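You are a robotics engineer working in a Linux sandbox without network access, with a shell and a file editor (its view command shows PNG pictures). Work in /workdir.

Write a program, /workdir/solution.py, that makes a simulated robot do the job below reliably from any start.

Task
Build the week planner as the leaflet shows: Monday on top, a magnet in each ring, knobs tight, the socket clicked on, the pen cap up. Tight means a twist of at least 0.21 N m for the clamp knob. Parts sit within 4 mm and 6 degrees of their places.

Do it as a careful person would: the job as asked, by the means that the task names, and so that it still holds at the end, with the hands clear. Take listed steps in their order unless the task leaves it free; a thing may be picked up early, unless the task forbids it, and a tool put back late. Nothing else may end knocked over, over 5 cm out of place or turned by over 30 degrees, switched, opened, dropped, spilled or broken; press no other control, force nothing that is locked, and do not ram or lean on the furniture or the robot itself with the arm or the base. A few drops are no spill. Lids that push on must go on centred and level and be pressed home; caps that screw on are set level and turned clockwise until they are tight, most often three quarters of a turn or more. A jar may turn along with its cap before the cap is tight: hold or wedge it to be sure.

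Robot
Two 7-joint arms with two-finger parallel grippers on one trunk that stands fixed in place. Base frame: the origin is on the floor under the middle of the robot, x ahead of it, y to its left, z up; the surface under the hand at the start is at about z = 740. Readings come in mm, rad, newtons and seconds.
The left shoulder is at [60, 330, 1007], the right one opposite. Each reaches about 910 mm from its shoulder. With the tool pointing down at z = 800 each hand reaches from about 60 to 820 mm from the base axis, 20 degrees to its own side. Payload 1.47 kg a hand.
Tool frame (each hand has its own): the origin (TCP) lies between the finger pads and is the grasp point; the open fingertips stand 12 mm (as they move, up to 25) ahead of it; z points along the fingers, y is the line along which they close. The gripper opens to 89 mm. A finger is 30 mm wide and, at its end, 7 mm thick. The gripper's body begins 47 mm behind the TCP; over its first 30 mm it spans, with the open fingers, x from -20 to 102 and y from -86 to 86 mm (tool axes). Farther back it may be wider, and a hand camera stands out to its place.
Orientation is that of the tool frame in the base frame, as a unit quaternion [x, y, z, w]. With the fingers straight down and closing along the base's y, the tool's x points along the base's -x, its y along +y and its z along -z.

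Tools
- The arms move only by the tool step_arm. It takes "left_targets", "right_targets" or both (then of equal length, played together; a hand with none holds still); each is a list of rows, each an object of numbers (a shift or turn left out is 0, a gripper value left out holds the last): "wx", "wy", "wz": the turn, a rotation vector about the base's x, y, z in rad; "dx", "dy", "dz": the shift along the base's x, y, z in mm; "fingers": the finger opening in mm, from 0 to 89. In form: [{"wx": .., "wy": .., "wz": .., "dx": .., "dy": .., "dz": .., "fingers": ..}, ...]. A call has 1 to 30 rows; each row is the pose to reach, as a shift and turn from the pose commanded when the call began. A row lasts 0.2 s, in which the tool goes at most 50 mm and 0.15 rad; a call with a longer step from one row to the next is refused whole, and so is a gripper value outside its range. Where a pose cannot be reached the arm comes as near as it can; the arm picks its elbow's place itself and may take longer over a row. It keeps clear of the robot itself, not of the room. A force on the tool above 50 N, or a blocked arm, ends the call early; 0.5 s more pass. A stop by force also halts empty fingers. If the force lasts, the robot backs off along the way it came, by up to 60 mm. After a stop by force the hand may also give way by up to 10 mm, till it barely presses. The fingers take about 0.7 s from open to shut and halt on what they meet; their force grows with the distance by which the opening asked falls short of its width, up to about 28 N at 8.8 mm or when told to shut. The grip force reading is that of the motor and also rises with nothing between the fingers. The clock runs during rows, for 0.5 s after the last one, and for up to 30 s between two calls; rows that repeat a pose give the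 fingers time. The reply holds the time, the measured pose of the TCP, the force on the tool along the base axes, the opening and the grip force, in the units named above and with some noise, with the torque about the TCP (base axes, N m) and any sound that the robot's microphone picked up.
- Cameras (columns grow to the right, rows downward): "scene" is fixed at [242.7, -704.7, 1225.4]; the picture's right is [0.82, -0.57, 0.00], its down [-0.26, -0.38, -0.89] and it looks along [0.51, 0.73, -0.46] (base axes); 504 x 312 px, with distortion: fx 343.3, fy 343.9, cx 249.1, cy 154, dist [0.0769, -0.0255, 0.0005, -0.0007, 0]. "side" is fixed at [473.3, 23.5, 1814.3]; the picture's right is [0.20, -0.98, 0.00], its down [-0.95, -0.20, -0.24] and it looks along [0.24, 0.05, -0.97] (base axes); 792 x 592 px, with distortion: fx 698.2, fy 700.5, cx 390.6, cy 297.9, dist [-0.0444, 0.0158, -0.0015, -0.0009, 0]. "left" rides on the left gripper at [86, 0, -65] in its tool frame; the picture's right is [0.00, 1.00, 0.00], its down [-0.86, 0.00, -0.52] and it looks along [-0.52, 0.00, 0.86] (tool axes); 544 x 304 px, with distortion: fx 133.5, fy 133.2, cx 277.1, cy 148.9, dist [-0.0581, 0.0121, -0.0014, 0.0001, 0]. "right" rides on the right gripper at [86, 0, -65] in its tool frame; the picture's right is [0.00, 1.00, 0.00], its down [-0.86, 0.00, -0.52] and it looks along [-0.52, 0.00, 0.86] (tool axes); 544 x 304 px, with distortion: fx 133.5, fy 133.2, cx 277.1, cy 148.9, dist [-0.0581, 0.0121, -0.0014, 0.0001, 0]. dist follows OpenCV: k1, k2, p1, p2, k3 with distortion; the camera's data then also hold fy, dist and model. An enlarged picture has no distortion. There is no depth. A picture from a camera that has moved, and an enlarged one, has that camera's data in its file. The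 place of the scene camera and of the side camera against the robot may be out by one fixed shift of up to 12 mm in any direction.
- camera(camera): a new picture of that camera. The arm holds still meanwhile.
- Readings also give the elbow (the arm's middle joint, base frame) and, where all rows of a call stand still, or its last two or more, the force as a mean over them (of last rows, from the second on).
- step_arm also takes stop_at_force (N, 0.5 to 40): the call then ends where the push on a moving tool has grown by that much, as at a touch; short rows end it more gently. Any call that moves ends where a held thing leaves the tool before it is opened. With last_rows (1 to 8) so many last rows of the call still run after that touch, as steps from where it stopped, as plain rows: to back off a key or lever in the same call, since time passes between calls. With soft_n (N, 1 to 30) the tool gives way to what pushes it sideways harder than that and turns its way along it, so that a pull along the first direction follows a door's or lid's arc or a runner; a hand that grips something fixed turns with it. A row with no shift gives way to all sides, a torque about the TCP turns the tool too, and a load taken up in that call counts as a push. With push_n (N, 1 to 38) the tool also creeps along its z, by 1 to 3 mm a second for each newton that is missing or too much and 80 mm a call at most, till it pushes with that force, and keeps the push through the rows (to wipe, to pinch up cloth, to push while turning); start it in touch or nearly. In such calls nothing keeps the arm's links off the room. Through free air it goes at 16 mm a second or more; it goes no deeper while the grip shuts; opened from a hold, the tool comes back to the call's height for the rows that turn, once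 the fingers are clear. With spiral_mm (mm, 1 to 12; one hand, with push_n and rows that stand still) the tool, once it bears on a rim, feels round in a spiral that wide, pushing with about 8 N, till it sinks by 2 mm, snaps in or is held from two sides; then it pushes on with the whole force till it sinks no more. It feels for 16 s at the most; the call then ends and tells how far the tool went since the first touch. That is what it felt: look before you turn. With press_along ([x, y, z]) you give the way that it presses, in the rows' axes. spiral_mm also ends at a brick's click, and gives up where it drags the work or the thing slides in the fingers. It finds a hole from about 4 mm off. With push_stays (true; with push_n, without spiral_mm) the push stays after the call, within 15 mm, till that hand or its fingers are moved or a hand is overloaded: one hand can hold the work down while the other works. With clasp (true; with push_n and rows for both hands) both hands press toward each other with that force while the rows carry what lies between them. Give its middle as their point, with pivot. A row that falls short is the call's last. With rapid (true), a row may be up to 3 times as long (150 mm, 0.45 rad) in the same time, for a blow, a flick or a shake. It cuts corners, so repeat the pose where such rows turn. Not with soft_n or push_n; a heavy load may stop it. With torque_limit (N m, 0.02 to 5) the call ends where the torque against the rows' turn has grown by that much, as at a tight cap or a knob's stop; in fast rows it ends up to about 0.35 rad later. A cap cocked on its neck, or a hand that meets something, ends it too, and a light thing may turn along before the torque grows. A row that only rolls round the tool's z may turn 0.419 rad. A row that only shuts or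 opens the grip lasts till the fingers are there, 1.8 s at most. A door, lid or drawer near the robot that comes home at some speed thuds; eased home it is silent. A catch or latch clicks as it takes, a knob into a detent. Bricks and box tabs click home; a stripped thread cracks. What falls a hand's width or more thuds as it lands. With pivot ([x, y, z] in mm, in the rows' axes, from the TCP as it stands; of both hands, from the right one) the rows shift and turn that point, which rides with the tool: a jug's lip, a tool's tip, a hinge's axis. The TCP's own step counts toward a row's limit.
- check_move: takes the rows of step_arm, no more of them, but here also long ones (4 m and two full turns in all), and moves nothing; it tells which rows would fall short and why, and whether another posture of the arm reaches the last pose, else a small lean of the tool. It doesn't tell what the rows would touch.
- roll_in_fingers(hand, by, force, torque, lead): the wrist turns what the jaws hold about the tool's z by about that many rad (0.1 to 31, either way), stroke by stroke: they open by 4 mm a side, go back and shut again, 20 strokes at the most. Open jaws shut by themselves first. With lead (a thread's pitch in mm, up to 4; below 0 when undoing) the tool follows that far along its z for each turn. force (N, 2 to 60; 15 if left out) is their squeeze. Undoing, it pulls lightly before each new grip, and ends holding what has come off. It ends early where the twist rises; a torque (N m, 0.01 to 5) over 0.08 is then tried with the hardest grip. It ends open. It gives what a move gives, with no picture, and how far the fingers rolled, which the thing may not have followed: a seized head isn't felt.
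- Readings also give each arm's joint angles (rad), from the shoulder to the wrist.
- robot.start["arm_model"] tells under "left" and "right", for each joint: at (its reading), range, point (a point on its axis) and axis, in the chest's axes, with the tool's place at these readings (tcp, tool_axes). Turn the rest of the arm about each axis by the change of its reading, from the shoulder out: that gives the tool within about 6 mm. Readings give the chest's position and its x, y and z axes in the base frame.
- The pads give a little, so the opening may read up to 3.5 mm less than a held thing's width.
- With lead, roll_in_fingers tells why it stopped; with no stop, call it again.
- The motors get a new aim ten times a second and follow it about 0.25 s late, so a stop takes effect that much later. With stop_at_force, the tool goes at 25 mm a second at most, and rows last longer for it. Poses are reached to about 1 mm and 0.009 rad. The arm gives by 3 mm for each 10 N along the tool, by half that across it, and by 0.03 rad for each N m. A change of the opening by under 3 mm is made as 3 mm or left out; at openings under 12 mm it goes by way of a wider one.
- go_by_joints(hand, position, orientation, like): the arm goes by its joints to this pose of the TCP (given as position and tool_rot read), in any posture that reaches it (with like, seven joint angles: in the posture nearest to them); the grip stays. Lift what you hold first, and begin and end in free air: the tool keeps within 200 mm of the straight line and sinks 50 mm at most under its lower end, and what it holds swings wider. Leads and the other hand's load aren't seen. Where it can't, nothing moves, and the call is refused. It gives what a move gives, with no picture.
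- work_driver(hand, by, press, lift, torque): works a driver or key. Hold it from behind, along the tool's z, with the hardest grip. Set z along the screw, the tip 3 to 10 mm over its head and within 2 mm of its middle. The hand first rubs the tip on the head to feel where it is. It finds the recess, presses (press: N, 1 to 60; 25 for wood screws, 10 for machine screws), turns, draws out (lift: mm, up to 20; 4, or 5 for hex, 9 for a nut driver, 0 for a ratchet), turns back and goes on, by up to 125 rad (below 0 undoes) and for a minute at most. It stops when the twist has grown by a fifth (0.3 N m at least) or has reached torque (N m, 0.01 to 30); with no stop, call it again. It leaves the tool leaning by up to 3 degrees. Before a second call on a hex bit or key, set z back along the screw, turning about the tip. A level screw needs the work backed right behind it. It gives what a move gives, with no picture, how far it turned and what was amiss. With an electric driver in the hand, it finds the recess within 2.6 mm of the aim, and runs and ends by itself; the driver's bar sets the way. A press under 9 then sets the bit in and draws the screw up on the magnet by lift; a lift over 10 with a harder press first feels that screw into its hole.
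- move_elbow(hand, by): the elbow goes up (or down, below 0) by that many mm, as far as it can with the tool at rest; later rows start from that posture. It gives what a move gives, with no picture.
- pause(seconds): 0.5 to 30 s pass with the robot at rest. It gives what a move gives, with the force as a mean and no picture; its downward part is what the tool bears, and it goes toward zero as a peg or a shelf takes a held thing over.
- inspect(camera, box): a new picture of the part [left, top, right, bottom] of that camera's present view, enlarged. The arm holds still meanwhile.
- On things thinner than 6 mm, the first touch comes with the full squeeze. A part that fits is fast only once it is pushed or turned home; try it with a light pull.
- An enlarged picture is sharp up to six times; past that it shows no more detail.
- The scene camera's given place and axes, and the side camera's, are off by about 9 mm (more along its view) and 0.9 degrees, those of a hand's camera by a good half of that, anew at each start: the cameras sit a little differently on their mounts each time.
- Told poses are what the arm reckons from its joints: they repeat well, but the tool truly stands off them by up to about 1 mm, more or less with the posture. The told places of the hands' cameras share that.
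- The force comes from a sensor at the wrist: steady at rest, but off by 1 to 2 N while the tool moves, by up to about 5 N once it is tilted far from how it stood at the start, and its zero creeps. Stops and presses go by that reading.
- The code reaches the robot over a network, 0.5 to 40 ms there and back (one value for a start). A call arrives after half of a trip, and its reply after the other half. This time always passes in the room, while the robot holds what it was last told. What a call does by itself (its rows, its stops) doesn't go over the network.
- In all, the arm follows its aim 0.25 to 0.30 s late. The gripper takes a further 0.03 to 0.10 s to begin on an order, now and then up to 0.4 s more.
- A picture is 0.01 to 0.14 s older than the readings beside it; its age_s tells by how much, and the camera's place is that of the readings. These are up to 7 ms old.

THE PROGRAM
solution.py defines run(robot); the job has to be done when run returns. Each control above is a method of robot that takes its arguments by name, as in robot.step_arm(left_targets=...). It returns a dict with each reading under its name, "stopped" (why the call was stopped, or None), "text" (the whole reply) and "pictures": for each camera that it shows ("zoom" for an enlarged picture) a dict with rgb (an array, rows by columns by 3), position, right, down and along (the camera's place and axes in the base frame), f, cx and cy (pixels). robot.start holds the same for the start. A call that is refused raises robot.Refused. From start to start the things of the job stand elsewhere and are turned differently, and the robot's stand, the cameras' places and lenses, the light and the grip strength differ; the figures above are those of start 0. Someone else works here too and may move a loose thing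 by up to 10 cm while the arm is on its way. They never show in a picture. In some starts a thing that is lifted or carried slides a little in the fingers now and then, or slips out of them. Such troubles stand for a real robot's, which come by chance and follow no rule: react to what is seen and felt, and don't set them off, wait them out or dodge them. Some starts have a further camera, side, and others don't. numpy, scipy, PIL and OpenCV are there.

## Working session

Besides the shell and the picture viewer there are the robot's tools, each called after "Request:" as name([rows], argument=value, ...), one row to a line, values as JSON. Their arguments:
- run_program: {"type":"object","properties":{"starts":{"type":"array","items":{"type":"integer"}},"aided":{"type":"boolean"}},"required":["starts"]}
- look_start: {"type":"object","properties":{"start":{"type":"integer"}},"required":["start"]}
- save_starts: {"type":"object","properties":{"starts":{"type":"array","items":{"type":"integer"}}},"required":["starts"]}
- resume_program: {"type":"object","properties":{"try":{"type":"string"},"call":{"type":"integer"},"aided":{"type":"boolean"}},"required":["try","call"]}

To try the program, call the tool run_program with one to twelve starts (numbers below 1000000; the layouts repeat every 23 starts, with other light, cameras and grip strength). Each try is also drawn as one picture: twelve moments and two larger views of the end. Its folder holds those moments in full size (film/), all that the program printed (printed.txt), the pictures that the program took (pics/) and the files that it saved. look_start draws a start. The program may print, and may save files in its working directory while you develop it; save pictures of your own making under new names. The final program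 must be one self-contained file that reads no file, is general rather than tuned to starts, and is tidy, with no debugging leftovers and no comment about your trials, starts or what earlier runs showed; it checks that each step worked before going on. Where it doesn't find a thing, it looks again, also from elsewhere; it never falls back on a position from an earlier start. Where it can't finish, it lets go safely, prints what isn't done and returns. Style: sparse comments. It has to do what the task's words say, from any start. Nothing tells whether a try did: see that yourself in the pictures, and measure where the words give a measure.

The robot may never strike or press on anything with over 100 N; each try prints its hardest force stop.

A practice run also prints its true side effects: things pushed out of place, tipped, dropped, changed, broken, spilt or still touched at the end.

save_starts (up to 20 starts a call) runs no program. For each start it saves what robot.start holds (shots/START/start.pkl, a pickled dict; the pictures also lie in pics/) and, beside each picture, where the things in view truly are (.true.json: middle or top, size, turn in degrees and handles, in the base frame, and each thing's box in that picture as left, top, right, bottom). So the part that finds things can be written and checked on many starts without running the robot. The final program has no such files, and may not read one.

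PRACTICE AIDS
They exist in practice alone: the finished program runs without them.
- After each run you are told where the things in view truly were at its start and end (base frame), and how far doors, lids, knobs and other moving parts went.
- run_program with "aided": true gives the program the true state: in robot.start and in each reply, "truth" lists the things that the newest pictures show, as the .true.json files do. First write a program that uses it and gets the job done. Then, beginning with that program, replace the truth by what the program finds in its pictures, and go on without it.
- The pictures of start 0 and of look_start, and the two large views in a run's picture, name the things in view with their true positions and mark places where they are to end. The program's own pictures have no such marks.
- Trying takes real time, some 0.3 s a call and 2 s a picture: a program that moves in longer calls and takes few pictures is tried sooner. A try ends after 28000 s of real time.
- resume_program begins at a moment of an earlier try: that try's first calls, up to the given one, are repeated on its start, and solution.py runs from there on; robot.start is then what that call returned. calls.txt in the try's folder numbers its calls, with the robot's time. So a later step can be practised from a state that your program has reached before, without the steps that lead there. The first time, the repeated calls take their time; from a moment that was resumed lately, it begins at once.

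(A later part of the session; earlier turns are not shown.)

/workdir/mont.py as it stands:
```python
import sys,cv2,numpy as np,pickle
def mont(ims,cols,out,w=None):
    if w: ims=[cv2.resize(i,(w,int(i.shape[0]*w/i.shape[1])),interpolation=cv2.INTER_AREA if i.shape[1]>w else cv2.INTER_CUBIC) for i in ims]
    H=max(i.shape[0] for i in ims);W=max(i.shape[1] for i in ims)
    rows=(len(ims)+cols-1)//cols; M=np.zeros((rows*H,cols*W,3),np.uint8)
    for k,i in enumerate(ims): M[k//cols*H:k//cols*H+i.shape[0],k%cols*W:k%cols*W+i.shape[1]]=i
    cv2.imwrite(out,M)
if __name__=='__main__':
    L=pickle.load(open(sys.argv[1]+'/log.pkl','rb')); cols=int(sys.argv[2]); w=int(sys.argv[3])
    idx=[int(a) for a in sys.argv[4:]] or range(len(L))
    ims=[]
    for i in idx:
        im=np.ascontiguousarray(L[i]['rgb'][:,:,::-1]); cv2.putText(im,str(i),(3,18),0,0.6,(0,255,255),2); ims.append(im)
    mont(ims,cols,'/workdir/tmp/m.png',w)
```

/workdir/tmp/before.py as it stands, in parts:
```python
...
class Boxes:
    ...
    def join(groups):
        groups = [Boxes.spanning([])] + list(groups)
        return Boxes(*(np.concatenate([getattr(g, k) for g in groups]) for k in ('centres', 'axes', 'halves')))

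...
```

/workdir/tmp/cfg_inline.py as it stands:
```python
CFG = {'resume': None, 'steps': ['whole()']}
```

```bash
cd /workdir && cat src/i_job.py
```

```text
# ---------------------------------------------------------------- the job

KNOB_TORQUE, MAGNET_PRESS, SOCKET_PRESS, STRIP_WEIGHT = 0.3, 2.5, 40.0, 0.7
MAGNET_GRIPS, MAGNET_MISSES = 10, (2.7, 2.9, 3.1, 3.3, 3.5, 3.7, 3.9)
FINAL_X = 735.0
SIDES = (('right', 1), ('left', -1))


class Job(Handler):
    def __init__(self, robot):
        super().__init__(Room(robot))
        self.base, self.rail = Part('base', base_kind()), Part('head rail', rail_kind())
        self.posts = self.several('post', post_kind(), 2)
        self.strips = [Part(f'{day} strip', strip_kind(colour)) for day, colour in DAYS.items()]
        self.knobs, self.magnets = self.several('knob', knob_kind(), 2), self.several('magnet', magnet_kind(), 5)
        self.eraser, self.socket = Part('eraser', eraser_kind()), Part('socket', socket_kind())
        self.pen = Part('pen', pen_kind())
        self.rings, self.station = {}, None
        self.room.parts = [self.base, self.rail, *self.posts, *self.strips, self.pen, self.socket, *self.magnets,
                           self.eraser, *self.knobs]

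    @staticmethod
    def several(name, kind, count):
        return [Part(name, kind) for _ in range(count)]

    def find_parts(self):
        self.calibrate()
        self.survey()
        if self.base.pose is None or self.pen.pose is None:
            raise Trouble('the kit is not all to be seen')
        self.room.fixtures['cradle'] = cradle_under(self.pen)

    def place_base(self):
        """Draws the base near and squares it, so that both hands reach all of the finished planner."""
        base = self.base
        small = [*self.magnets, *self.knobs, self.socket, self.eraser]
        fixed = self.room.clutter([base, *small])
        zone = Boxes.spanning([(-140, 140), (-66, 60), (0, 40)])

        def in_the_way(T):
            return [part for part in small if part.pose is not None and zone.at(T).clearance(part.boxes) < 10]

        def cost(T):
            squeeze = 30 - base.shape.boxes.at(T).clearance(fixed)
            stretch = max(np.hypot(T[0, 3] - 40, abs(T[1, 3]) + 210) - 638, 0)
            return len(in_the_way(T)) + abs(T[0, 3] - 624) / 30 + abs(T[1, 3]) / 80 + (squeeze / 12) ** 2 + stretch

        places = itertools.product(range(608, 641, 8), range(-20, 130, 8), [TABLE])
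        goal = min((frame(place, about(Z, -90)) for place in places), key=cost)
        self.reserved = Boxes.spanning([(-150, 150), (-75, 200), (0, 40)]).at(goal)
        self.clear_away(in_the_way(goal))
        spot = Spot([goal], 35 * Z)
        if not Planner(self.room, base).direct(self.here(base), spot):
            ways = [(base.centre[0] - 690) * np.array([-1, slope, 0]) for slope in (0, -0.2, 0.2, -0.4, 0.4)]
            way = max(ways, key=lambda way: min(base.boxes.at(frame(s * way)).clearance(fixed, 20)
                                                for s in (0.3, 0.6, 1)))
            self.reserved = Boxes.join([self.reserved, zone.at(base.pose)])
            self.clear_away(in_the_way(shifted(base.pose, way)))
            self.rake(way)
        self.set_down(base, self.bring(base, spot))
        self.station = goal

    def rake(self, way):
        """Drags the base nearer with the fingertips hooked behind its ridge."""
        base, opening = self.base, 80
        for x, pitch, arm in itertools.product((0, -35, 35, -70, 70), (30, 40, 50, 60, 70), self.room.arms):
            R, behind = tool_axes(90, pitch), 45 + 13 * np.tan(np.radians(pitch))
            hook = frame((x, behind, RIDGE_TOP - 13) - R @ (-16, 0, fingertip(opening)), R)
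            tool, obstacles = base.pose @ hook, self.room.obstacles()
            poses = [shifted(tool, 50 * Z), tool, shifted(tool, way)]
            if gripper_boxes(opening).at(tool).clearance(obstacles) > 2 and len(arm.postures(poses, obstacles)[1]):
                self.make_way(arm.other, base.centre)
                arm.travel(poses[0], poses[1:], opening=opening)
                self.look_at(arm, base)
                if not arm.line(base.pose @ hook, 5, stop_at_force=6):
                    arm.shift(way, 8, stop_at_force=20)
                arm.shift(5 * base.pose[:3, 1])
                arm.shift(50 * Z)
                base.put(shifted(base.pose, way))
                return self.survey()
        raise Trouble('the base is out of reach')

    def recover(self):
        """If the half-built planner has been moved, it also goes back to where both hands reach its top."""
        super().recover()
        posts = [post for post in self.posts if post.rides(self.base)]
        for slack in range(12, 24, 2):
            if self.station is None or self.base.is_at(self.station, slack):
                return
            if posts:
                self.tow(max(posts, key=lambda post: gap(post.pose, self.station @ post.offset)[0]))
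            else:
                self.place_base()

    def tow(self, post):
        """Slides the planner toward its station by the foot of a post, if a hand can get at that."""
        base, side, hand = self.base, np.sign(post.offset[0, 3]), gripper_boxes(50)
        arm, obstacles = self.room.right if side > 0 else self.room.left, self.room.obstacles(self.assembled)
        for height, (pitch, roll) in itertools.product((62, 80, 100), ((45, 180), (55, 180), (70, 0))):
            R = tool_axes(90 + 90 * side, pitch) @ about(Z, roll)
            grasp = frame((side * (HOLE_X - 6), RIDGE_Y, height) - R @ (0, 0, fingertip(22)), R)
            start = base.pose @ grasp
            end = between(start, self.station @ grasp, 50)[0]
            poses = [backed(start), start, end, backed(end)]
            room = min(hand.at(start).clearance(self.room.obstacles()),
                       *(hand.at(T).clearance(obstacles) for T in poses))
            if room > 5 and len(arm.postures(poses, obstacles)[1]):
                self.make_way(arm.other, base.centre)
                arm.travel(poses[0], poses[1:], opening=50)
                if not arm.line(start, 5, stop_at_force=8):
                    arm.grip(0)
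                    arm.line(end, 4, stop_at_force=25)
                    base.put(base.kind.settled(arm.pose @ inverse(grasp)))
                    arm.grip(50)
                arm.line(backed(arm.aim))
                return self.find_base(arm)

    def find_base(self, arm):
        base = self.base
        self.watch(arm, placed(base.pose, base.kind.inner), unit(base.pose[:3, 1] - Z), [base], dips=(45, 60))
        self.look_at(arm, base)

    @property
    def assembled(self):
        return [part for part in self.room.parts if part is self.base or part.rides(self.base)]

    def site(self, x, y, z, R=np.eye(3)):
        return self.base.pose @ frame((x, y, z), R)

    def fit_in(self, part, goal, depth, **options):
        if part.is_at(goal, 3):
            return part.put(part.pose, self.base)
        berth = self.insert(part, goal, depth, **options)
        self.let_go(part, berth, self.base)
        self.confirm(berth.arm.other, part)

    def stand_post(self, side):
        goal = self.site(side * HOLE_X, RIDGE_Y, POST_FOOT, about(Z, 90 + 90 * side))
        self.fit_in(self.nearest(self.posts, goal[:3, 3]), goal, RIDGE_TOP - POST_FOOT)

    def slide_strip(self, level):
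        height = RIDGE_TOP + level * STRIP_HEIGHT
        self.fit_in(self.strips[level], self.site(0, RIDGE_Y, height), POST_FOOT + POST_BODY - height)

    def lay_rail(self):
        self.fit_in(self.rail, self.site(0, RIDGE_Y, POST_FOOT + POST_BODY), POST_LENGTH - POST_BODY)

    def screw_knob(self, side):
        """Sets a knob on its stud, centres the fingers on it and turns it till it is tight."""
        goal = self.site(side * STUD_X, RIDGE_Y, RAIL_TOP)
        knob, depth = self.nearest(self.knobs, goal[:3, 3]), POST_FOOT + POST_LENGTH - RAIL_TOP
        berth = self.insert(knob, goal, depth, lambda hold: hold.tool[2, 2] < -0.999, slack=depth - 3.5)
        arm = berth.arm
        self.park(arm.other)
        knob.put(knob.pose, self.base)
        arm.grip(berth.opening)
        axis = Sighting(knob.kind, knob.pose, [self.view_of(arm, knob)], (1.5, 1.5, 0.3, 0.3, 0.3, 0)).pose[:2, 3]
        knob.put(berth.pose, self.base)
        for _ in range(9):
            centred = frame((*axis, goal[2, 3] + 5 + fingertip(30)), tool_axes(heading(arm.aim[:3, 0]), 0))
            arm.line(centred, 5, stop_at_force=8)
            reply = self.room.call('roll_in_fingers', hand=arm.hand, by=8.5, torque=KNOB_TORQUE, lead=1.25)['text']
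            arm.aim = arm.pose
            if 'rose to the torque' in reply or 'shut on nothing' in reply:
                break
        self.let_go(knob, berth, self.base)
        if 'shut on nothing' in reply:
            knob.put(None)
            raise Trouble('the knob has fallen off')
        if 'rose to the torque' not in reply:
            raise DeadEnd('the knob does not get tight')
        self.confirm(arm, knob)

    def push_back(self):
        """Slides the planner back from the table's edge, over which a small part that slips would roll."""
        base, back, self.station = self.base, self.base.pose[:3, 1], None
        others, obstacles = self.room.clutter(self.assembled), self.room.obstacles(self.assembled)
        free = itertools.takewhile(lambda d: base.boxes.at(frame(d * back)).clearance(others) > 12,
                                   np.arange(30, FINAL_X - base.centre[0], 10))
        way = max(free, default=0) * back
        for pitch, arm in itertools.product((70, 60, 80), self.room.arms if way.any() else ()):
            R = tool_axes(90, pitch)
            tool = self.site(*((0, 1, RIDGE_TOP) - R @ (3, 0, fingertip(89))), R)
            poses = [backed(tool), tool, shifted(tool, way)]
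            if gripper_boxes(89).at(poses[2]).clearance(obstacles) > 5 and len(arm.postures(poses, obstacles)[1]):
                self.make_way(arm.other, base.centre)
                arm.travel(poses[0], poses[1:2], opening=89)
                arm.line(backed(tool, 10))
                arm.line(poses[2], 4, stop_at_force=25)
                base.put(shifted(base.pose, max((arm.pose - tool)[:3, 3] @ back, 0) * back))
                arm.line(backed(arm.aim))
                return self.find_base(arm)

    def nearest(self, parts, point):
        loose = [part for part in parts if part.pose is not None and not part.rides(self.base)]
        if not loose:
            raise Trouble(f'no {parts[0].name} is to be seen')
        return min(loose, key=lambda part: np.linalg.norm(part.centre - point))

    def front_view(self):
        arm, face = self.room.left, self.strips + self.magnets
        self.make_way(arm.other, self.base.centre)
        points = np.vstack([placed(strip.pose, strip.kind.inner[:20]) for strip in self.strips])
        self.watch(arm, points, self.base.pose[:3, 1], face)
        view = self.view_on_site(arm, None, np.vstack([grown(strip, strip.pose, 15) for strip in self.strips]))
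        return view.block(Boxes.join([arm.body(), self.room.boxes(face)]))

    def find_rings(self):
        """Looks for where the rings are printed on the strips."""
        view = self.front_view()
        places = np.arange(-85, 85, 0.5)
        centres = np.array([[(x, -3, STRIP_HEIGHT / 2 + z) for x in places] for z in np.arange(-2, 2.1, 0.5)])
        for level, strip in enumerate(self.strips):
            def light(radius):
                points = placed(strip.pose, circle(radius, 0)[:, [0, 2, 1]] + centres.reshape(-1, 1, 3))
                return sample(view.image, view.project(points)).sum(2)

            contrast = np.percentile(np.minimum(light(10), light(14)) / light(12), 35, axis=1)
            contrast = contrast.reshape(centres.shape[:2]).max(0) - 1
            x = places[contrast.argmax()]
            if contrast.max() < 0.02 + contrast[np.abs(places - x) > 4].max():
                raise Trouble(f'the ring on the {strip.name} is not to be seen')
            self.rings[level] = frame((x, -3, STRIP_HEIGHT / 2), about(X, 90))
        for level, strip in enumerate(self.strips):
            strip.shape.loop(placed(self.rings[level], circle(12, 0)), -Y).done()

    def stick_magnet(self, level):
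        """Sets a magnet on its ring; one that settles off the middle is plucked off and set again."""
        if any(magnet.pose is None for magnet in self.magnets):
            self.gather_strays()
        strip, aim = self.strips[level], self.rings[level]
        magnet = self.nearest(self.magnets, (strip.pose @ aim)[:3, 3])
        for allowed in MAGNET_MISSES:
            berth = self.offer(magnet, level, aim)
            arm, ring = berth.arm, strip.pose @ self.rings[level]
            magnet.put(shifted(magnet.pose, (ring - magnet.pose)[:3, 3]), self.base)
            arm.grip(berth.opening)
            views, ring = [self.follow_base(arm, magnet, placed(ring, circle(70, 0)))], strip.pose @ self.rings[level]
            sighting = Sighting(magnet.kind, ring, views, (3, 3, 0.7, 0.5, 0.5, 0), ring[:3, :3])
            seen = sighting.quality > 0.08
            miss = seen * flattened((sighting.pose - ring)[:3, 3], ring[:3, 2])
            magnet.put(shifted(magnet.pose, miss), self.base)
            if seen and np.linalg.norm(miss) < allowed:
                return arm.line(backed(arm.aim), 20)
            aim = inverse(strip.pose) @ shifted(strip.pose @ aim, -0.4 * np.clip(miss, -3, 3))
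            self.pluck(magnet, berth)
            self.put_away(arm, magnet)
        raise DeadEnd('the magnet does not stay in its ring')

    def offer(self, magnet, level, aim):
        """Brings a magnet to a strip, in a fresh grip each time, till it clings; failing that, it is pressed on."""
        strip, least = self.strips[level], 0.15 + 0.4 * STRIP_WEIGHT * (len(DAYS) - level)
        for grips_left in reversed(range(MAGNET_GRIPS)):
            ring = strip.pose @ aim
            out, poses = ring[:3, 2], [ring @ spin for spin in magnet.kind.spins[6::12]]
            berth = self.bring(magnet, Spot(poses, 35 * out, lambda hold: hold.tool[2, 2] < -0.95))
            arm, seat = berth.arm, inverse(strip.pose) @ berth.pose
            for _ in range(min(level + 1, 3)):
                self.follow_base(arm, magnet, placed(ring, circle(70, 0)))
                rest, borne = self.touch_on(magnet, strip.pose @ seat)
                if borne >= least or not grips_left:
                    self.press_on(arm, out, rest, MAGNET_PRESS if borne < max(least, 1.2) else 0.2, 0.5)
                    return berth
                self.snatch(arm, out)
            self.put_away(arm, magnet)

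    def touch_on(self, magnet, seat):
        """Sets a held magnet on its strip and lifts it a little; gives the force at rest and the weight borne."""
        magnet.check_held()
        arm, out = magnet.carrier, seat[:3, 2]
        arm.line(shifted(seat @ inverse(magnet.offset), 7 * out), 8, stop_at_force=3)
        rest = arm.weigh()[0]
        self.press_on(arm, out, rest, 0.9, 0.8)
        arm.shift(1.3 * Z + 0.6 * out)
        force = arm.weigh()[0] - rest
        arm.shift(-1.0 * Z)
        return rest, -force[2] - max(force @ out, 0)

    @staticmethod
    def press_on(arm, out, rest, push, step):
        for _ in np.arange(0, 14, step):
            if (arm.wrench[0] - rest) @ out < push:
                arm.shift(-step * out)

    def pluck(self, magnet, berth):
        """Takes hold of a magnet on the planner again and pulls it off."""
        arm, out = berth.arm, magnet.pose[:3, 2]
        arm.shift(flattened((magnet.pose @ magnet.hold.tool - arm.aim)[:3, 3], out), 5, stop_at_force=5)
        arm.grip(4)
        if not magnet.hold.fits(arm.width):
            self.let_go(magnet, berth)
            magnet.put(None)
            raise Trouble('the magnet has fallen off')
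        magnet.put(magnet.pose, arm)
        magnet.looks = None
        self.snatch(arm, out)

    @staticmethod
    def snatch(arm, out):
        """Draws a magnet back too quickly for the planner to follow."""
        arm.shift(9 * out, 30)
        arm.shift(21 * out)

    def check_magnets(self):
        """A jolt can shift magnets that were set before; they are set again till each ring shows one."""
        for _ in range(RETRIES):
            empty = self.gather_strays()
            if not empty:
                return
            self.stick_magnet(max(empty))
        raise DeadEnd('the magnets do not stay in their rings')

    def gather_strays(self):
        """Finds the magnets that cling to the planner and takes off those outside the rings; gives the empty rings."""
        view, kind, R = self.front_view(), self.magnets[0].kind, self.base.pose[:3, :3] @ about(X, 90)
        face = itertools.product(range(-100, 101, 2), [RIDGE_Y - 3], np.arange(RIDGE_TOP + 8, RAIL_TOP - 26, 2))
        feet, empty, strays = placed(self.base.pose, list(face)), set(self.rings), []
        redness = sample(view.tone(kind.colour), view.project(feet[:, None] + kind.inner @ R.T)).mean(1)
        for magnet in [magnet for magnet in self.magnets if magnet.pose is None or magnet.rides(self.base)]:
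            sighting = Sighting(kind, frame(feet[redness.argmax()], R), [view], (2, 2, 0.5, 0.5, 0.5, 0), R)
            if sighting.quality < 0.33:
                magnet.put(None)
                continue
            magnet.put(sighting.pose, self.base)
            redness[np.linalg.norm(feet - magnet.pose[:3, 3], axis=1) < 18] = 0
            rings = {level for level in empty if gap(self.strips[level].pose @ self.rings[level], magnet.pose)[0] < 3.8}
            empty, strays = empty - rings, strays + [magnet] * (not rings)
        for magnet in strays:
            spot = Spot([magnet.pose @ spin for spin in kind.spins], 30 * R[:, 2], lambda hold: hold.tool[2, 2] < -0.8)
            berth = min(Planner(self.room, magnet).berths(spot, 3), key=lambda berth: berth.cost, default=None)
            if berth is None:
                raise Trouble('a magnet clings where no hand can get at it')
            self.take(magnet, Leg(berth, berth))
            self.put_away(berth.arm, magnet)
        return empty

    def stow_eraser(self):
        self.fit_in(self.eraser, self.site(*POCKET, POCKET_FLOOR), PLATE_TOP - POCKET_FLOOR)

    def fit_socket(self):
        socket, goal, snaps = self.socket, self.site(*SOCKET_STUD, PLATE_TOP), self.room.snaps
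        if not socket.is_at(goal, 8):
            berth = self.insert(socket, goal, 8, slack=7.3)
            if self.room.snaps == snaps and (socket.pose - goal)[2, 3] < 2:
                berth.arm.shift(berth.spot.lift, 8)
                socket.regrip(socket.pose @ socket.kind.lookalikes[1])
                raise Trouble('the socket is upside down')
            self.let_go(socket, berth, self.base)
        self.confirm(self.click_socket(), socket)

    def click_socket(self):
        """Presses the socket home with a fingertip on either side of its rim; tells which arm did."""
        top, opening, snaps = self.site(*SOCKET_STUD, SOCKET_TOP), 15, self.room.snaps
        for pitch, roll, arm in itertools.product((15, 25, 35), (0, 180), self.room.arms[::-1]):
            R = tool_axes(90, pitch) @ about(Z, roll)
            edge = np.array([16 if roll else -16, 0, fingertip(opening)])
            tool, obstacles = top @ frame(-R @ edge, R), self.room.obstacles([self.socket])
            poses = [backed(shifted(tool, 15 * Z), 40), shifted(tool, 15 * Z), shifted(tool, -10 * Z)]
            if gripper_boxes(opening).at(tool).clearance(obstacles) > 8 and len(arm.postures(poses, obstacles)[1]):
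                break
        else:
            raise DeadEnd('no hand can press on the socket')
        self.make_way(arm.other, top[:3, 3])
        arm.travel(poses[0], poses[1:], opening=opening)
        arm.line(poses[1], 10)
        rest = arm.weigh()[0]
        arm.line(tool, 3, stop_at_force=4)
        offsets = list(SEARCH)
        for _ in range(60):
            push, tip = (arm.wrench[0] - rest)[2], placed(arm.pose, edge) - top[:3, 3]
            bottomed = push > SOCKET_PRESS or push > SOCKET_PRESS / 2 and tip[2] < 1
            if self.room.snaps > snaps or tip[2] < -5 or not offsets:
                break
            arm.shift(np.r_[(offsets.pop(0) if bottomed else offsets[0]) - tip[:2], -1.5 * (push < SOCKET_PRESS)], 1.5)
        arm.line(poses[1], 5)
        arm.line(poses[0])
        arm.grip(60)
        if self.room.snaps == snaps:
            raise Trouble('the socket has not clicked on')
        return arm

    def stand_pen(self):
        self.fit_in(self.pen, self.site(*SOCKET_STUD, PEN_FLOOR), SOCKET_TOP - PEN_FLOOR)

    def steps(self):
        yield 'finding the parts', self.find_parts
        yield 'placing the base', self.place_base
        yield from ((f'the {name} post', self.stand_post, side) for name, side in SIDES)
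        yield from ((f'the {day} strip', self.slide_strip, level) for level, day in enumerate(DAYS))
        yield 'the head rail', self.lay_rail
        yield from ((f'the {name} knob', self.screw_knob, side) for name, side in SIDES)
        yield 'finding the rings', self.find_rings
        yield 'pushing the planner back', self.push_back
        yield from ((f'the {day} magnet', self.stick_magnet, level) for level, day in reversed(list(enumerate(DAYS))))
        yield 'checking the magnets', self.check_magnets
        yield 'the eraser', self.stow_eraser
        yield 'the socket', self.fit_socket
        yield 'checking the magnets again', self.check_magnets
        yield 'the pen', self.stand_pen
        yield 'a last look at the magnets', self.check_magnets


def run(robot):
    job = Job(robot)
    steps = list(job.steps())
    try:
        while steps:
            job.attempt(*steps[0][1:])
            steps.pop(0)
        print('The week planner is built.')
    except Exception as reason:
        print(f'Stopped, as {reason}. Not done: ' + ', '.join(name for name, *_ in steps) + '.')
    finally:
        job.stand_clear()
```

View /workdir/runs/080_start7002/film.png

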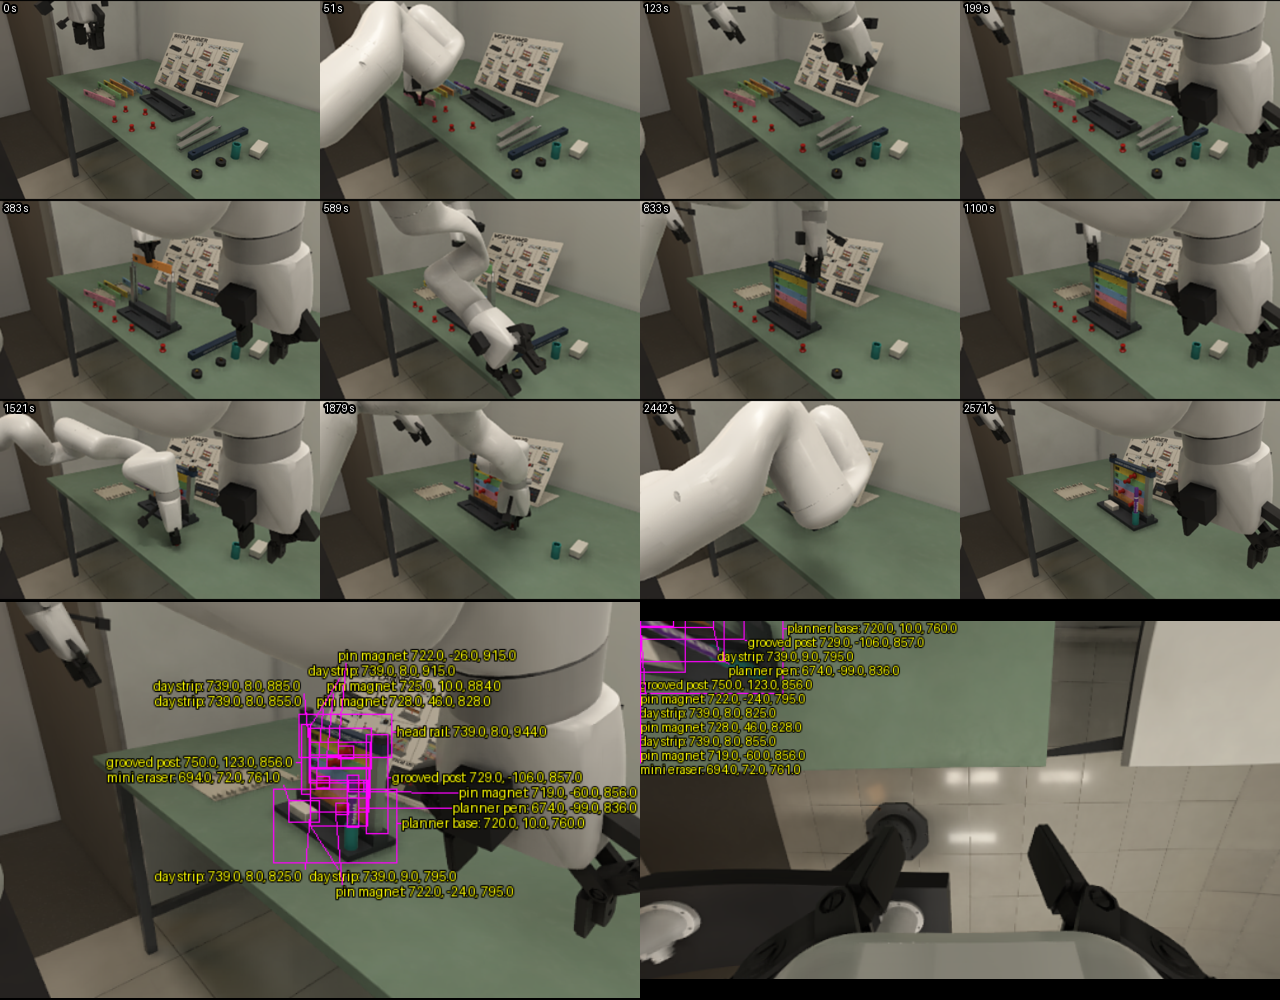

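```bash
cd /workdir && ls runs/080_start7002/pics | tail -5; tail -12 runs/080_start7002/calls.txt | cut -c1-200; for s in runs/080_*; do echo $s $(grep -c roll_in_fingers $s/calls.txt); done; grep roll_in runs/080_start7002/calls.txt | cut -c1-300 | head -3
```

```text
993_zoom.png
995_zoom.json
995_zoom.png
999_zoom.json
999_zoom.png
1853 2551.6 s go_by_joints
1854 2553.8 s go_by_joints
1855 2555.9 s go_by_joints
1856 2557.9 s go_by_joints
1857 2559.2 s step_arm
1858 2559.4 s inspect
1859 2563.2 s go_by_joints
1860 2565.7 s go_by_joints
1861 2566.4 s step_arm
1862 2568.3 s go_by_joints
1863 2570.2 s go_by_joints
1864 2570.9 s step_arm
runs/080_start7000 10
runs/080_start7001 10
runs/080_start7002 10
runs/080_start7003 10
runs/080_start7004 10
runs/080_start7005 10
runs/080_start7006 10
runs/080_start7007 10
runs/080_start7008 10
runs/080_start7009 10
675 832.7 s roll_in_fingers
677 872.2 s roll_in_fingers
679 903.0 s roll_in_fingers
```

```bash
cd /workdir && cat > last.py <<'E'
import sys,glob,cv2,re
from mont import mont
ims=[]
for d in sorted(glob.glob(f'runs/{sys.argv[1]}_*')):
    f=max(glob.glob(d+'/pics/*_zoom.png'),key=lambda p:int(re.findall(r'(\d+)_zoom',p)[0]))
    im=cv2.imread(f); cv2.putText(im,d[-4:],(5,25),0,0.8,(0,255,255),2); ims.append(im)
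print(ims[0].shape); mont(ims,4,'tmp/m.png',480)
E
python3 last.py 080; cat > tmp/off.py <<'E'
import numpy as np
R={ # base x,y,turn ; strips (x,y) bottom..top ; magnets
7000:(-92.3,[(738,26),(738,27),(738,27),(738,27),(738,26)],[(726,64,827),(721,-43,856),(722,-6,796),(724,29,885),(722,-9,916)]),
7001:(-90,[(744,43)]*5,[(729,8,797),(729,43,885),(729,7,914),(730,-28,856),(730,80,828)]),
7002:(-95,[(739,9)]+[(739,8)]*4,[(722,-24,795),(728,46,828),(725,10,884),(719,-60,856),(722,-26,915)]),
7003:(-89,[(742,42),(743,44),(743,44),(743,44),(742,44)],[(728,46,886),(728,81,827),(729,8,917),(729,7,797),(730,-28,857)]),
7004:(-92,[(741,44)]*4+[(741,45)],[(726,45,884),(728,82,826),(725,9,797),(724,-26,856),(725,12,915)]),
7005:(-94.5,[(746,26),(747,28),(746,26),(746,26),(746,27)],[(735,63,826),(732,29,885),(729,-8,915),(729,-8,796),(726,-43,856)]),
7006:(-91,[(741,3),(741,2),(741,2),(741,2),(741,3)],[(727,38,823),(726,-33,916),(726,-69,855),(726,-32,796),(727,2,886)]),
7007:(-89.3,[(741,31),(741,32),(741,31),(741,32),(741,32)],[(726,69,826),(726,32,886),(728,-38,856),(727,-4,916),(727,-4,797)]),
7008:(-92,[(741,40),(741,42),(741,42),(741,42),(740,42)],[(728,80,825),(724,-29,856),(726,44,884),(725,8,797),(725,7,916)]),
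7009:(-89,[(740,7),(739,5),(739,6),(739,7),(739,7)],[(726,-65,856),(726,-29,796),(725,8,885),(725,-28,916),(724,42,826)])}
ring=[35,-35,70,0,35]
for s,(a,S,M) in R.items():
    u=np.array([np.cos(np.radians(a)),np.sin(np.radians(a))]); out=[]
    for l,m in enumerate(sorted(M,key=lambda m:m[2])):
        dx=(np.array(m[:2])-S[l])@u-ring[l]; dz=m[2]-795-30*l; out.append('%4.1f,%2d=%.1f'%(dx,dz,np.hypot(dx,dz)))
    print(s,' | '.join(out))
E
python3 tmp/off.py
```

```text
(307, 544, 3)
7000 -2.4, 1=2.6 | -1.5, 2=2.5 |  0.6, 1=1.2 | -1.4, 0=1.4 |  0.6, 1=1.2
7001  0.0, 2=2.0 | -2.0, 3=3.6 |  1.0, 1=1.4 | -0.0, 0=0.0 |  1.0,-1=1.4
7002 -0.6, 0=0.6 | -1.9, 3=3.5 | -0.5, 1=1.1 | -0.8,-1=1.3 |  0.4, 0=0.4
7003 -0.2, 2=2.0 | -2.3, 2=3.0 |  1.8, 2=2.7 | -2.3, 1=2.5 |  0.8, 2=2.1
7004  0.5, 2=2.1 | -2.5, 1=2.7 |  0.6, 1=1.1 | -0.5,-1=1.1 | -1.5, 0=1.5
7005  0.2, 1=1.0 |  1.0, 1=1.4 |  0.4, 1=1.1 | -1.9, 0=1.9 |  1.2, 0=1.2
7006  0.3, 1=1.0 | -0.8,-2=2.1 |  1.3, 0=1.3 |  0.2, 1=1.0 |  1.3, 1=1.6
7007 -0.2, 2=2.0 | -2.2, 1=2.4 | -1.2, 1=1.5 | -0.2, 1=1.0 |  0.8, 1=1.3
7008 -2.5, 2=3.2 | -2.5, 0=2.5 |  1.6, 1=1.8 | -1.5,-1=1.8 |  0.5, 1=1.1
7009  0.8, 1=1.3 | -2.3, 1=2.5 |  0.8, 1=1.3 | -1.2, 0=1.2 | -0.2, 1=1.0
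```

View /workdir/tmp/m.png

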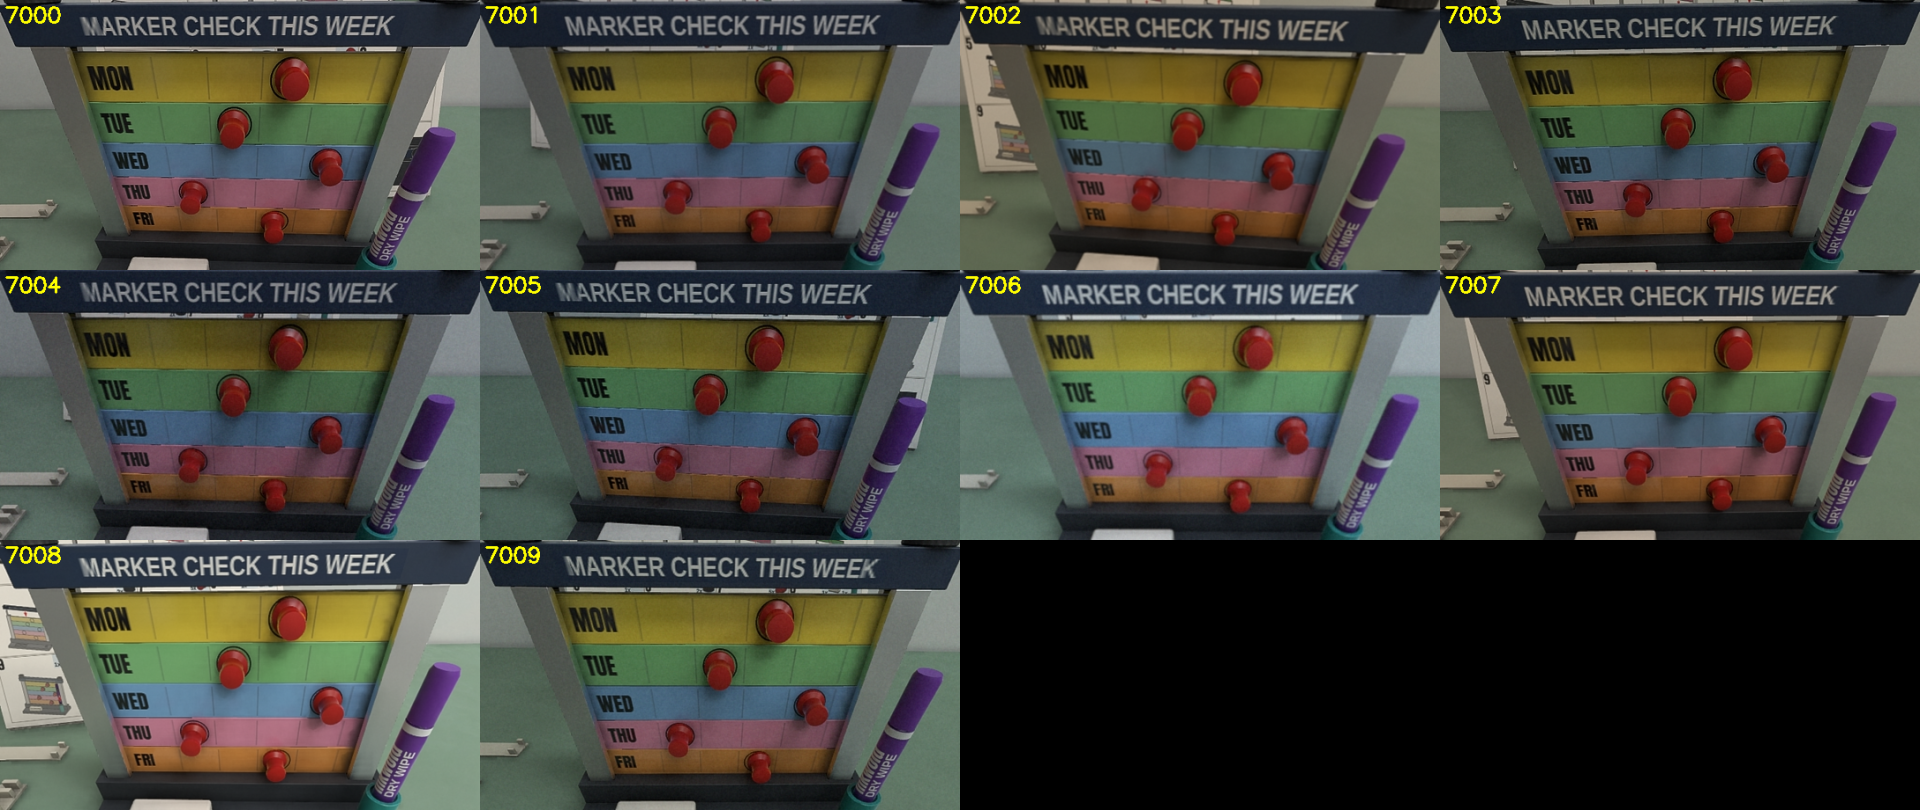

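```bash
cd /workdir
grep -n -i "magnet" runs/079_start6001/dev.txt | cut -c1-220 | head -50; grep -n "stick_magnet\|touch_on\|def miss" -A12 dev_*.py src/z* 2>/dev/null | head -80; cat mk.sh
```

```text
4:[32] TAKE magnet left c3.0 h[ 0.  0. 33.] o36 [565  87 774] z[ 0.  0. -1.] x[1.  0.3 0. ] -> [584 240 773] z[ 0.  0. -1.] x[1.  0.3 0. ]
5:[39]   see magnet [14] q 0.60 s 0.60 n 155 mm 0.30 d [-0.22 -1.65 -0.21] [0.02 0.1  0.01]
6:[43]   see magnet [15] q 0.31 s 0.31 n 102 mm 0.30 d [-0.12 -0.06 -0.  ] [-0.    0.09 -0.  ]
7:[45]   see magnet [16] q 0.30 s 0.30 n 102 mm 0.30 d [-0.06 -0.01 -0.05] [ 0.01  0.05 -0.  ]
8:[45]   see magnet [16] q 0.30 s 0.30 n 102 mm 0.30 d [-0.17 -0.05 -0.15] [-0.01  0.12 -0.  ]
10:[49]   see magnet [17] q 0.33 s 0.33 n 102 mm 0.30 d [-0.05  0.01 -0.04] [ 0.01  0.05 -0.  ]
11:[49]   see magnet [17] q 0.33 s 0.33 n 102 mm 0.30 d [-0.14 -0.03 -0.13] [-0.    0.11 -0.  ]
12:[54]   see magnet [18] q 0.59 s 0.59 n 156 mm 0.30 d [ 0.56 -0.04  0.1 ] [ 0.03  0.07 -0.3 ]
13:[54] TAKE magnet left c3.4 h[ 7.  0. 33.] o36 [587  -2 774] z[ 0.12 -0.12 -0.98] x[ 0.7 -0.7  0.2] -> [ 539 -155  773] z[ 0.12 -0.12 -0.98] x[ 0.7 -0.7  0.2]
14:[57]   see magnet [19] q 0.57 s 0.57 n 143 mm 0.30 d [-0.02 -1.06 -0.47] [ 0.06  0.05 -0.27]
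15:[61]   see magnet [20] q 0.50 s 0.50 n 98 mm 0.30 d [ 0.45 -0.48 -0.74] [ 0.2  0.2 -0. ]
16:[63]   see magnet [21] q 0.46 s 0.46 n 98 mm 0.30 d [-0.04  0.03 -0.13] [ 0.04  0.05 -0.  ]
17:[63]   see magnet [21] q 0.45 s 0.45 n 98 mm 0.30 d [-0.12  0.1  -0.31] [ 0.14  0.14 -0.  ]
19:[69]   see magnet [22] q 0.45 s 0.45 n 98 mm 0.30 d [-0.03  0.05 -0.13] [0.05 0.06 0.  ]
20:[69]   see magnet [22] q 0.45 s 0.45 n 98 mm 0.30 d [-0.12  0.12 -0.32] [0.17 0.18 0.  ]
21:[74]   see magnet [23] q 0.59 s 0.59 n 143 mm 0.30 d [ 0.52 -0.36  0.05] [ 0.08  0.04 -0.27]
22:[74] TAKE magnet right c4.7 h[-3.  0. 33.] o36 [566 151 773] z[ 0.18  0.18 -0.97] x[0.7 0.7 0.3] -> [ 621 -200  773] z[ 0.26 -0.   -0.97] x[ 1.  -0.   0.3]
23:[82]   see magnet [24] q 0.59 s 0.59 n 142 mm 0.30 d [-0.15 -1.13  0.39] [-0.    0.04  0.09]
24:[86]   see magnet [25] q 0.33 s 0.33 n 98 mm 0.30 d [-0.75 -0.69  0.18] [ 0.    0.04 -0.01]
25:[88]   see magnet [26] q 0.35 s 0.35 n 98 mm 0.30 d [ 0.01 -0.04  0.  ] [-0.02  0.04 -0.  ]
26:[88]   see magnet [26] q 0.35 s 0.35 n 98 mm 0.30 d [0.05 0.   0.11] [-0.15  0.16 -0.  ]
28:[92]   see magnet [27] q 0.33 s 0.33 n 98 mm 0.30 d [ 0.01 -0.05  0.05] [ 0.01  0.01 -0.  ]
29:[92]   see magnet [27] q 0.33 s 0.33 n 98 mm 0.30 d [ 0.14 -0.04  0.28] [ 0.01  0.11 -0.  ]
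30:[97]   see magnet [28] q 0.60 s 0.60 n 142 mm 0.30 d [0.64 0.28 0.64] [0.02 0.01 0.01]
266:[775] STEP 14 the Monday magnet t 1275 real 1339
267:[775] TAKE magnet right c4.9 h[ 7.  0. 33.] o36 [ 601 -130  773] z[ 0.17  0.   -0.98] x[1.  0.  0.2] -> [711   0 908] z[ 0.98 -0.03  0.17] x[-0.2  0.   1. ]
268:[782]   see magnet [121] q 0.57 s 0.57 n 145 mm 0.30 d [-0.07 -1.39  0.13] [0.07 0.1  0.07]
269:[786]   see magnet [122] q 0.35 s 0.35 n 99 mm 0.30 d [-0.01 -0.02  0.21] [ 0.03  0.03 -0.01]
270:[788]   see magnet [123] q 0.35 s 0.35 n 99 mm 0.30 d [-0.01 -0.01 -0.01] [ 0.02  0.04 -0.  ]
271:[788]   see magnet [123] q 0.35 s 0.35 n 99 mm 0.30 d [ 0.02 -0.02  0.04] [ 0.02  0.13 -0.  ]
273:[794]   see magnet [124] q 0.44 s 0.44 n 99 mm 0.30 d [-0.05  0.    0.01] [0.   0.01 0.03]
274:[794]   see magnet [124] q 0.45 s 0.45 n 99 mm 0.30 d [-0.2   0.02  0.12] [0.   0.06 0.03]
278:[858]   see magnet [128] q 0.32 s 0.32 n 99 mm 0.30 d [ 0.02 -0.01  0.04] [ 0.01 -0.01 -0.  ]
279:[858]   see magnet [128] q 0.32 s 0.32 n 99 mm 0.30 d [0.09 0.01 0.16] [ 0.    0.01 -0.  ]
280:[863]   see magnet [129] q 0.58 s 0.58 n 145 mm 0.30 d [ 0.67 -0.18  0.34] [ 0.03  0.07 -0.03]
281:[863] TAKE magnet right c4.5 h[ 3.  0. 33.] o36 [ 681 -161  773] z[ 0.25  0.07 -0.97] x[0.9 0.2 0.3] -> [709   0 919] z[ 0.96 -0.02 -0.26] x[-0.3  0.  -1. ]
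282:[866]   see magnet [130] q 0.58 s 0.58 n 142 mm 0.30 d [-0.16  0.44  0.39] [0.   0.04 0.04]
283:[870]   see magnet [131] q 0.29 s 0.29 n 98 mm 0.30 d [-0.2  -0.07  0.12] [ 0.01  0.05 -0.01]
284:[872]   see magnet [132] q 0.33 s 0.33 n 98 mm 0.30 d [-0.04 -0.01 -0.06] [ 0.01  0.06 -0.  ]
285:[872]   see magnet [132] q 0.34 s 0.34 n 98 mm 0.30 d [-0.08 -0.02 -0.13] [-0.01  0.14 -0.  ]
287:[878]   see magnet [133] q 0.31 s 0.31 n 98 mm 0.30 d [-0.07  0.04 -0.01] [ 0.   -0.02  0.  ]
288:[878]   see magnet [133] q 0.31 s 0.31 n 98 mm 0.30 d [-0.32  0.03 -0.15] [-0.   -0.13 -0.  ]
292:[940]   see magnet [137] q 0.31 s 0.31 n 98 mm 0.30 d [ 0.01 -0.03 -0.05] [ 0.01  0.03 -0.  ]
293:[940]   see magnet [137] q 0.33 s 0.33 n 98 mm 0.30 d [ 0.02 -0.02 -0.02] [-0.02  0.16 -0.  ]
294:[945]   see magnet [138] q 0.58 s 0.58 n 142 mm 0.30 d [0.29 0.14 0.3 ] [-0.    0.04  0.04]
295:[945] TAKE magnet right c4.8 h[-3.  0. 33.] o36 [ 681 -161  773] z[ 0.25  0.07 -0.97] x[0.9 0.3 0.3] -> [709   1 919] z[ 0.96 -0.03 -0.26] x[-0.3  0.  -1. ]
296:[949]   see magnet [139] q 0.60 s 0.60 n 142 mm 0.30 d [-0.05  0.55  0.35] [0.04 0.04 0.07]
297:[953]   see magnet [140] q 0.28 s 0.28 n 98 mm 0.30 d [-0.13 -0.07 -0.03] [-0.03  0.07  0.  ]
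298:[955]   see magnet [141] q 0.30 s 0.30 n 98 mm 0.30 d [-0.07 -0.05 -0.04] [-0.03  0.08 -0.  ]
299:[955]   see magnet [141] q 0.30 s 0.30 n 97 mm 0.30 d [-0.02 -0.03  0.09] [-0.08  0.25 -0.  ]
#!/bin/bash
# mk.sh [@run:call] "stmt"... : dev build with the steps inlined (EXTRA=probe files)
cd /workdir; python3 cfg.py "$@"; echo "CFG = $(python3 -c "import json;print(json.load(open('cfg.json')))")" > tmp/cfg_inline.py
./build.sh probes/log.py probes/drop.py probes/p19.py $EXTRA tmp/cfg_inline.py
```

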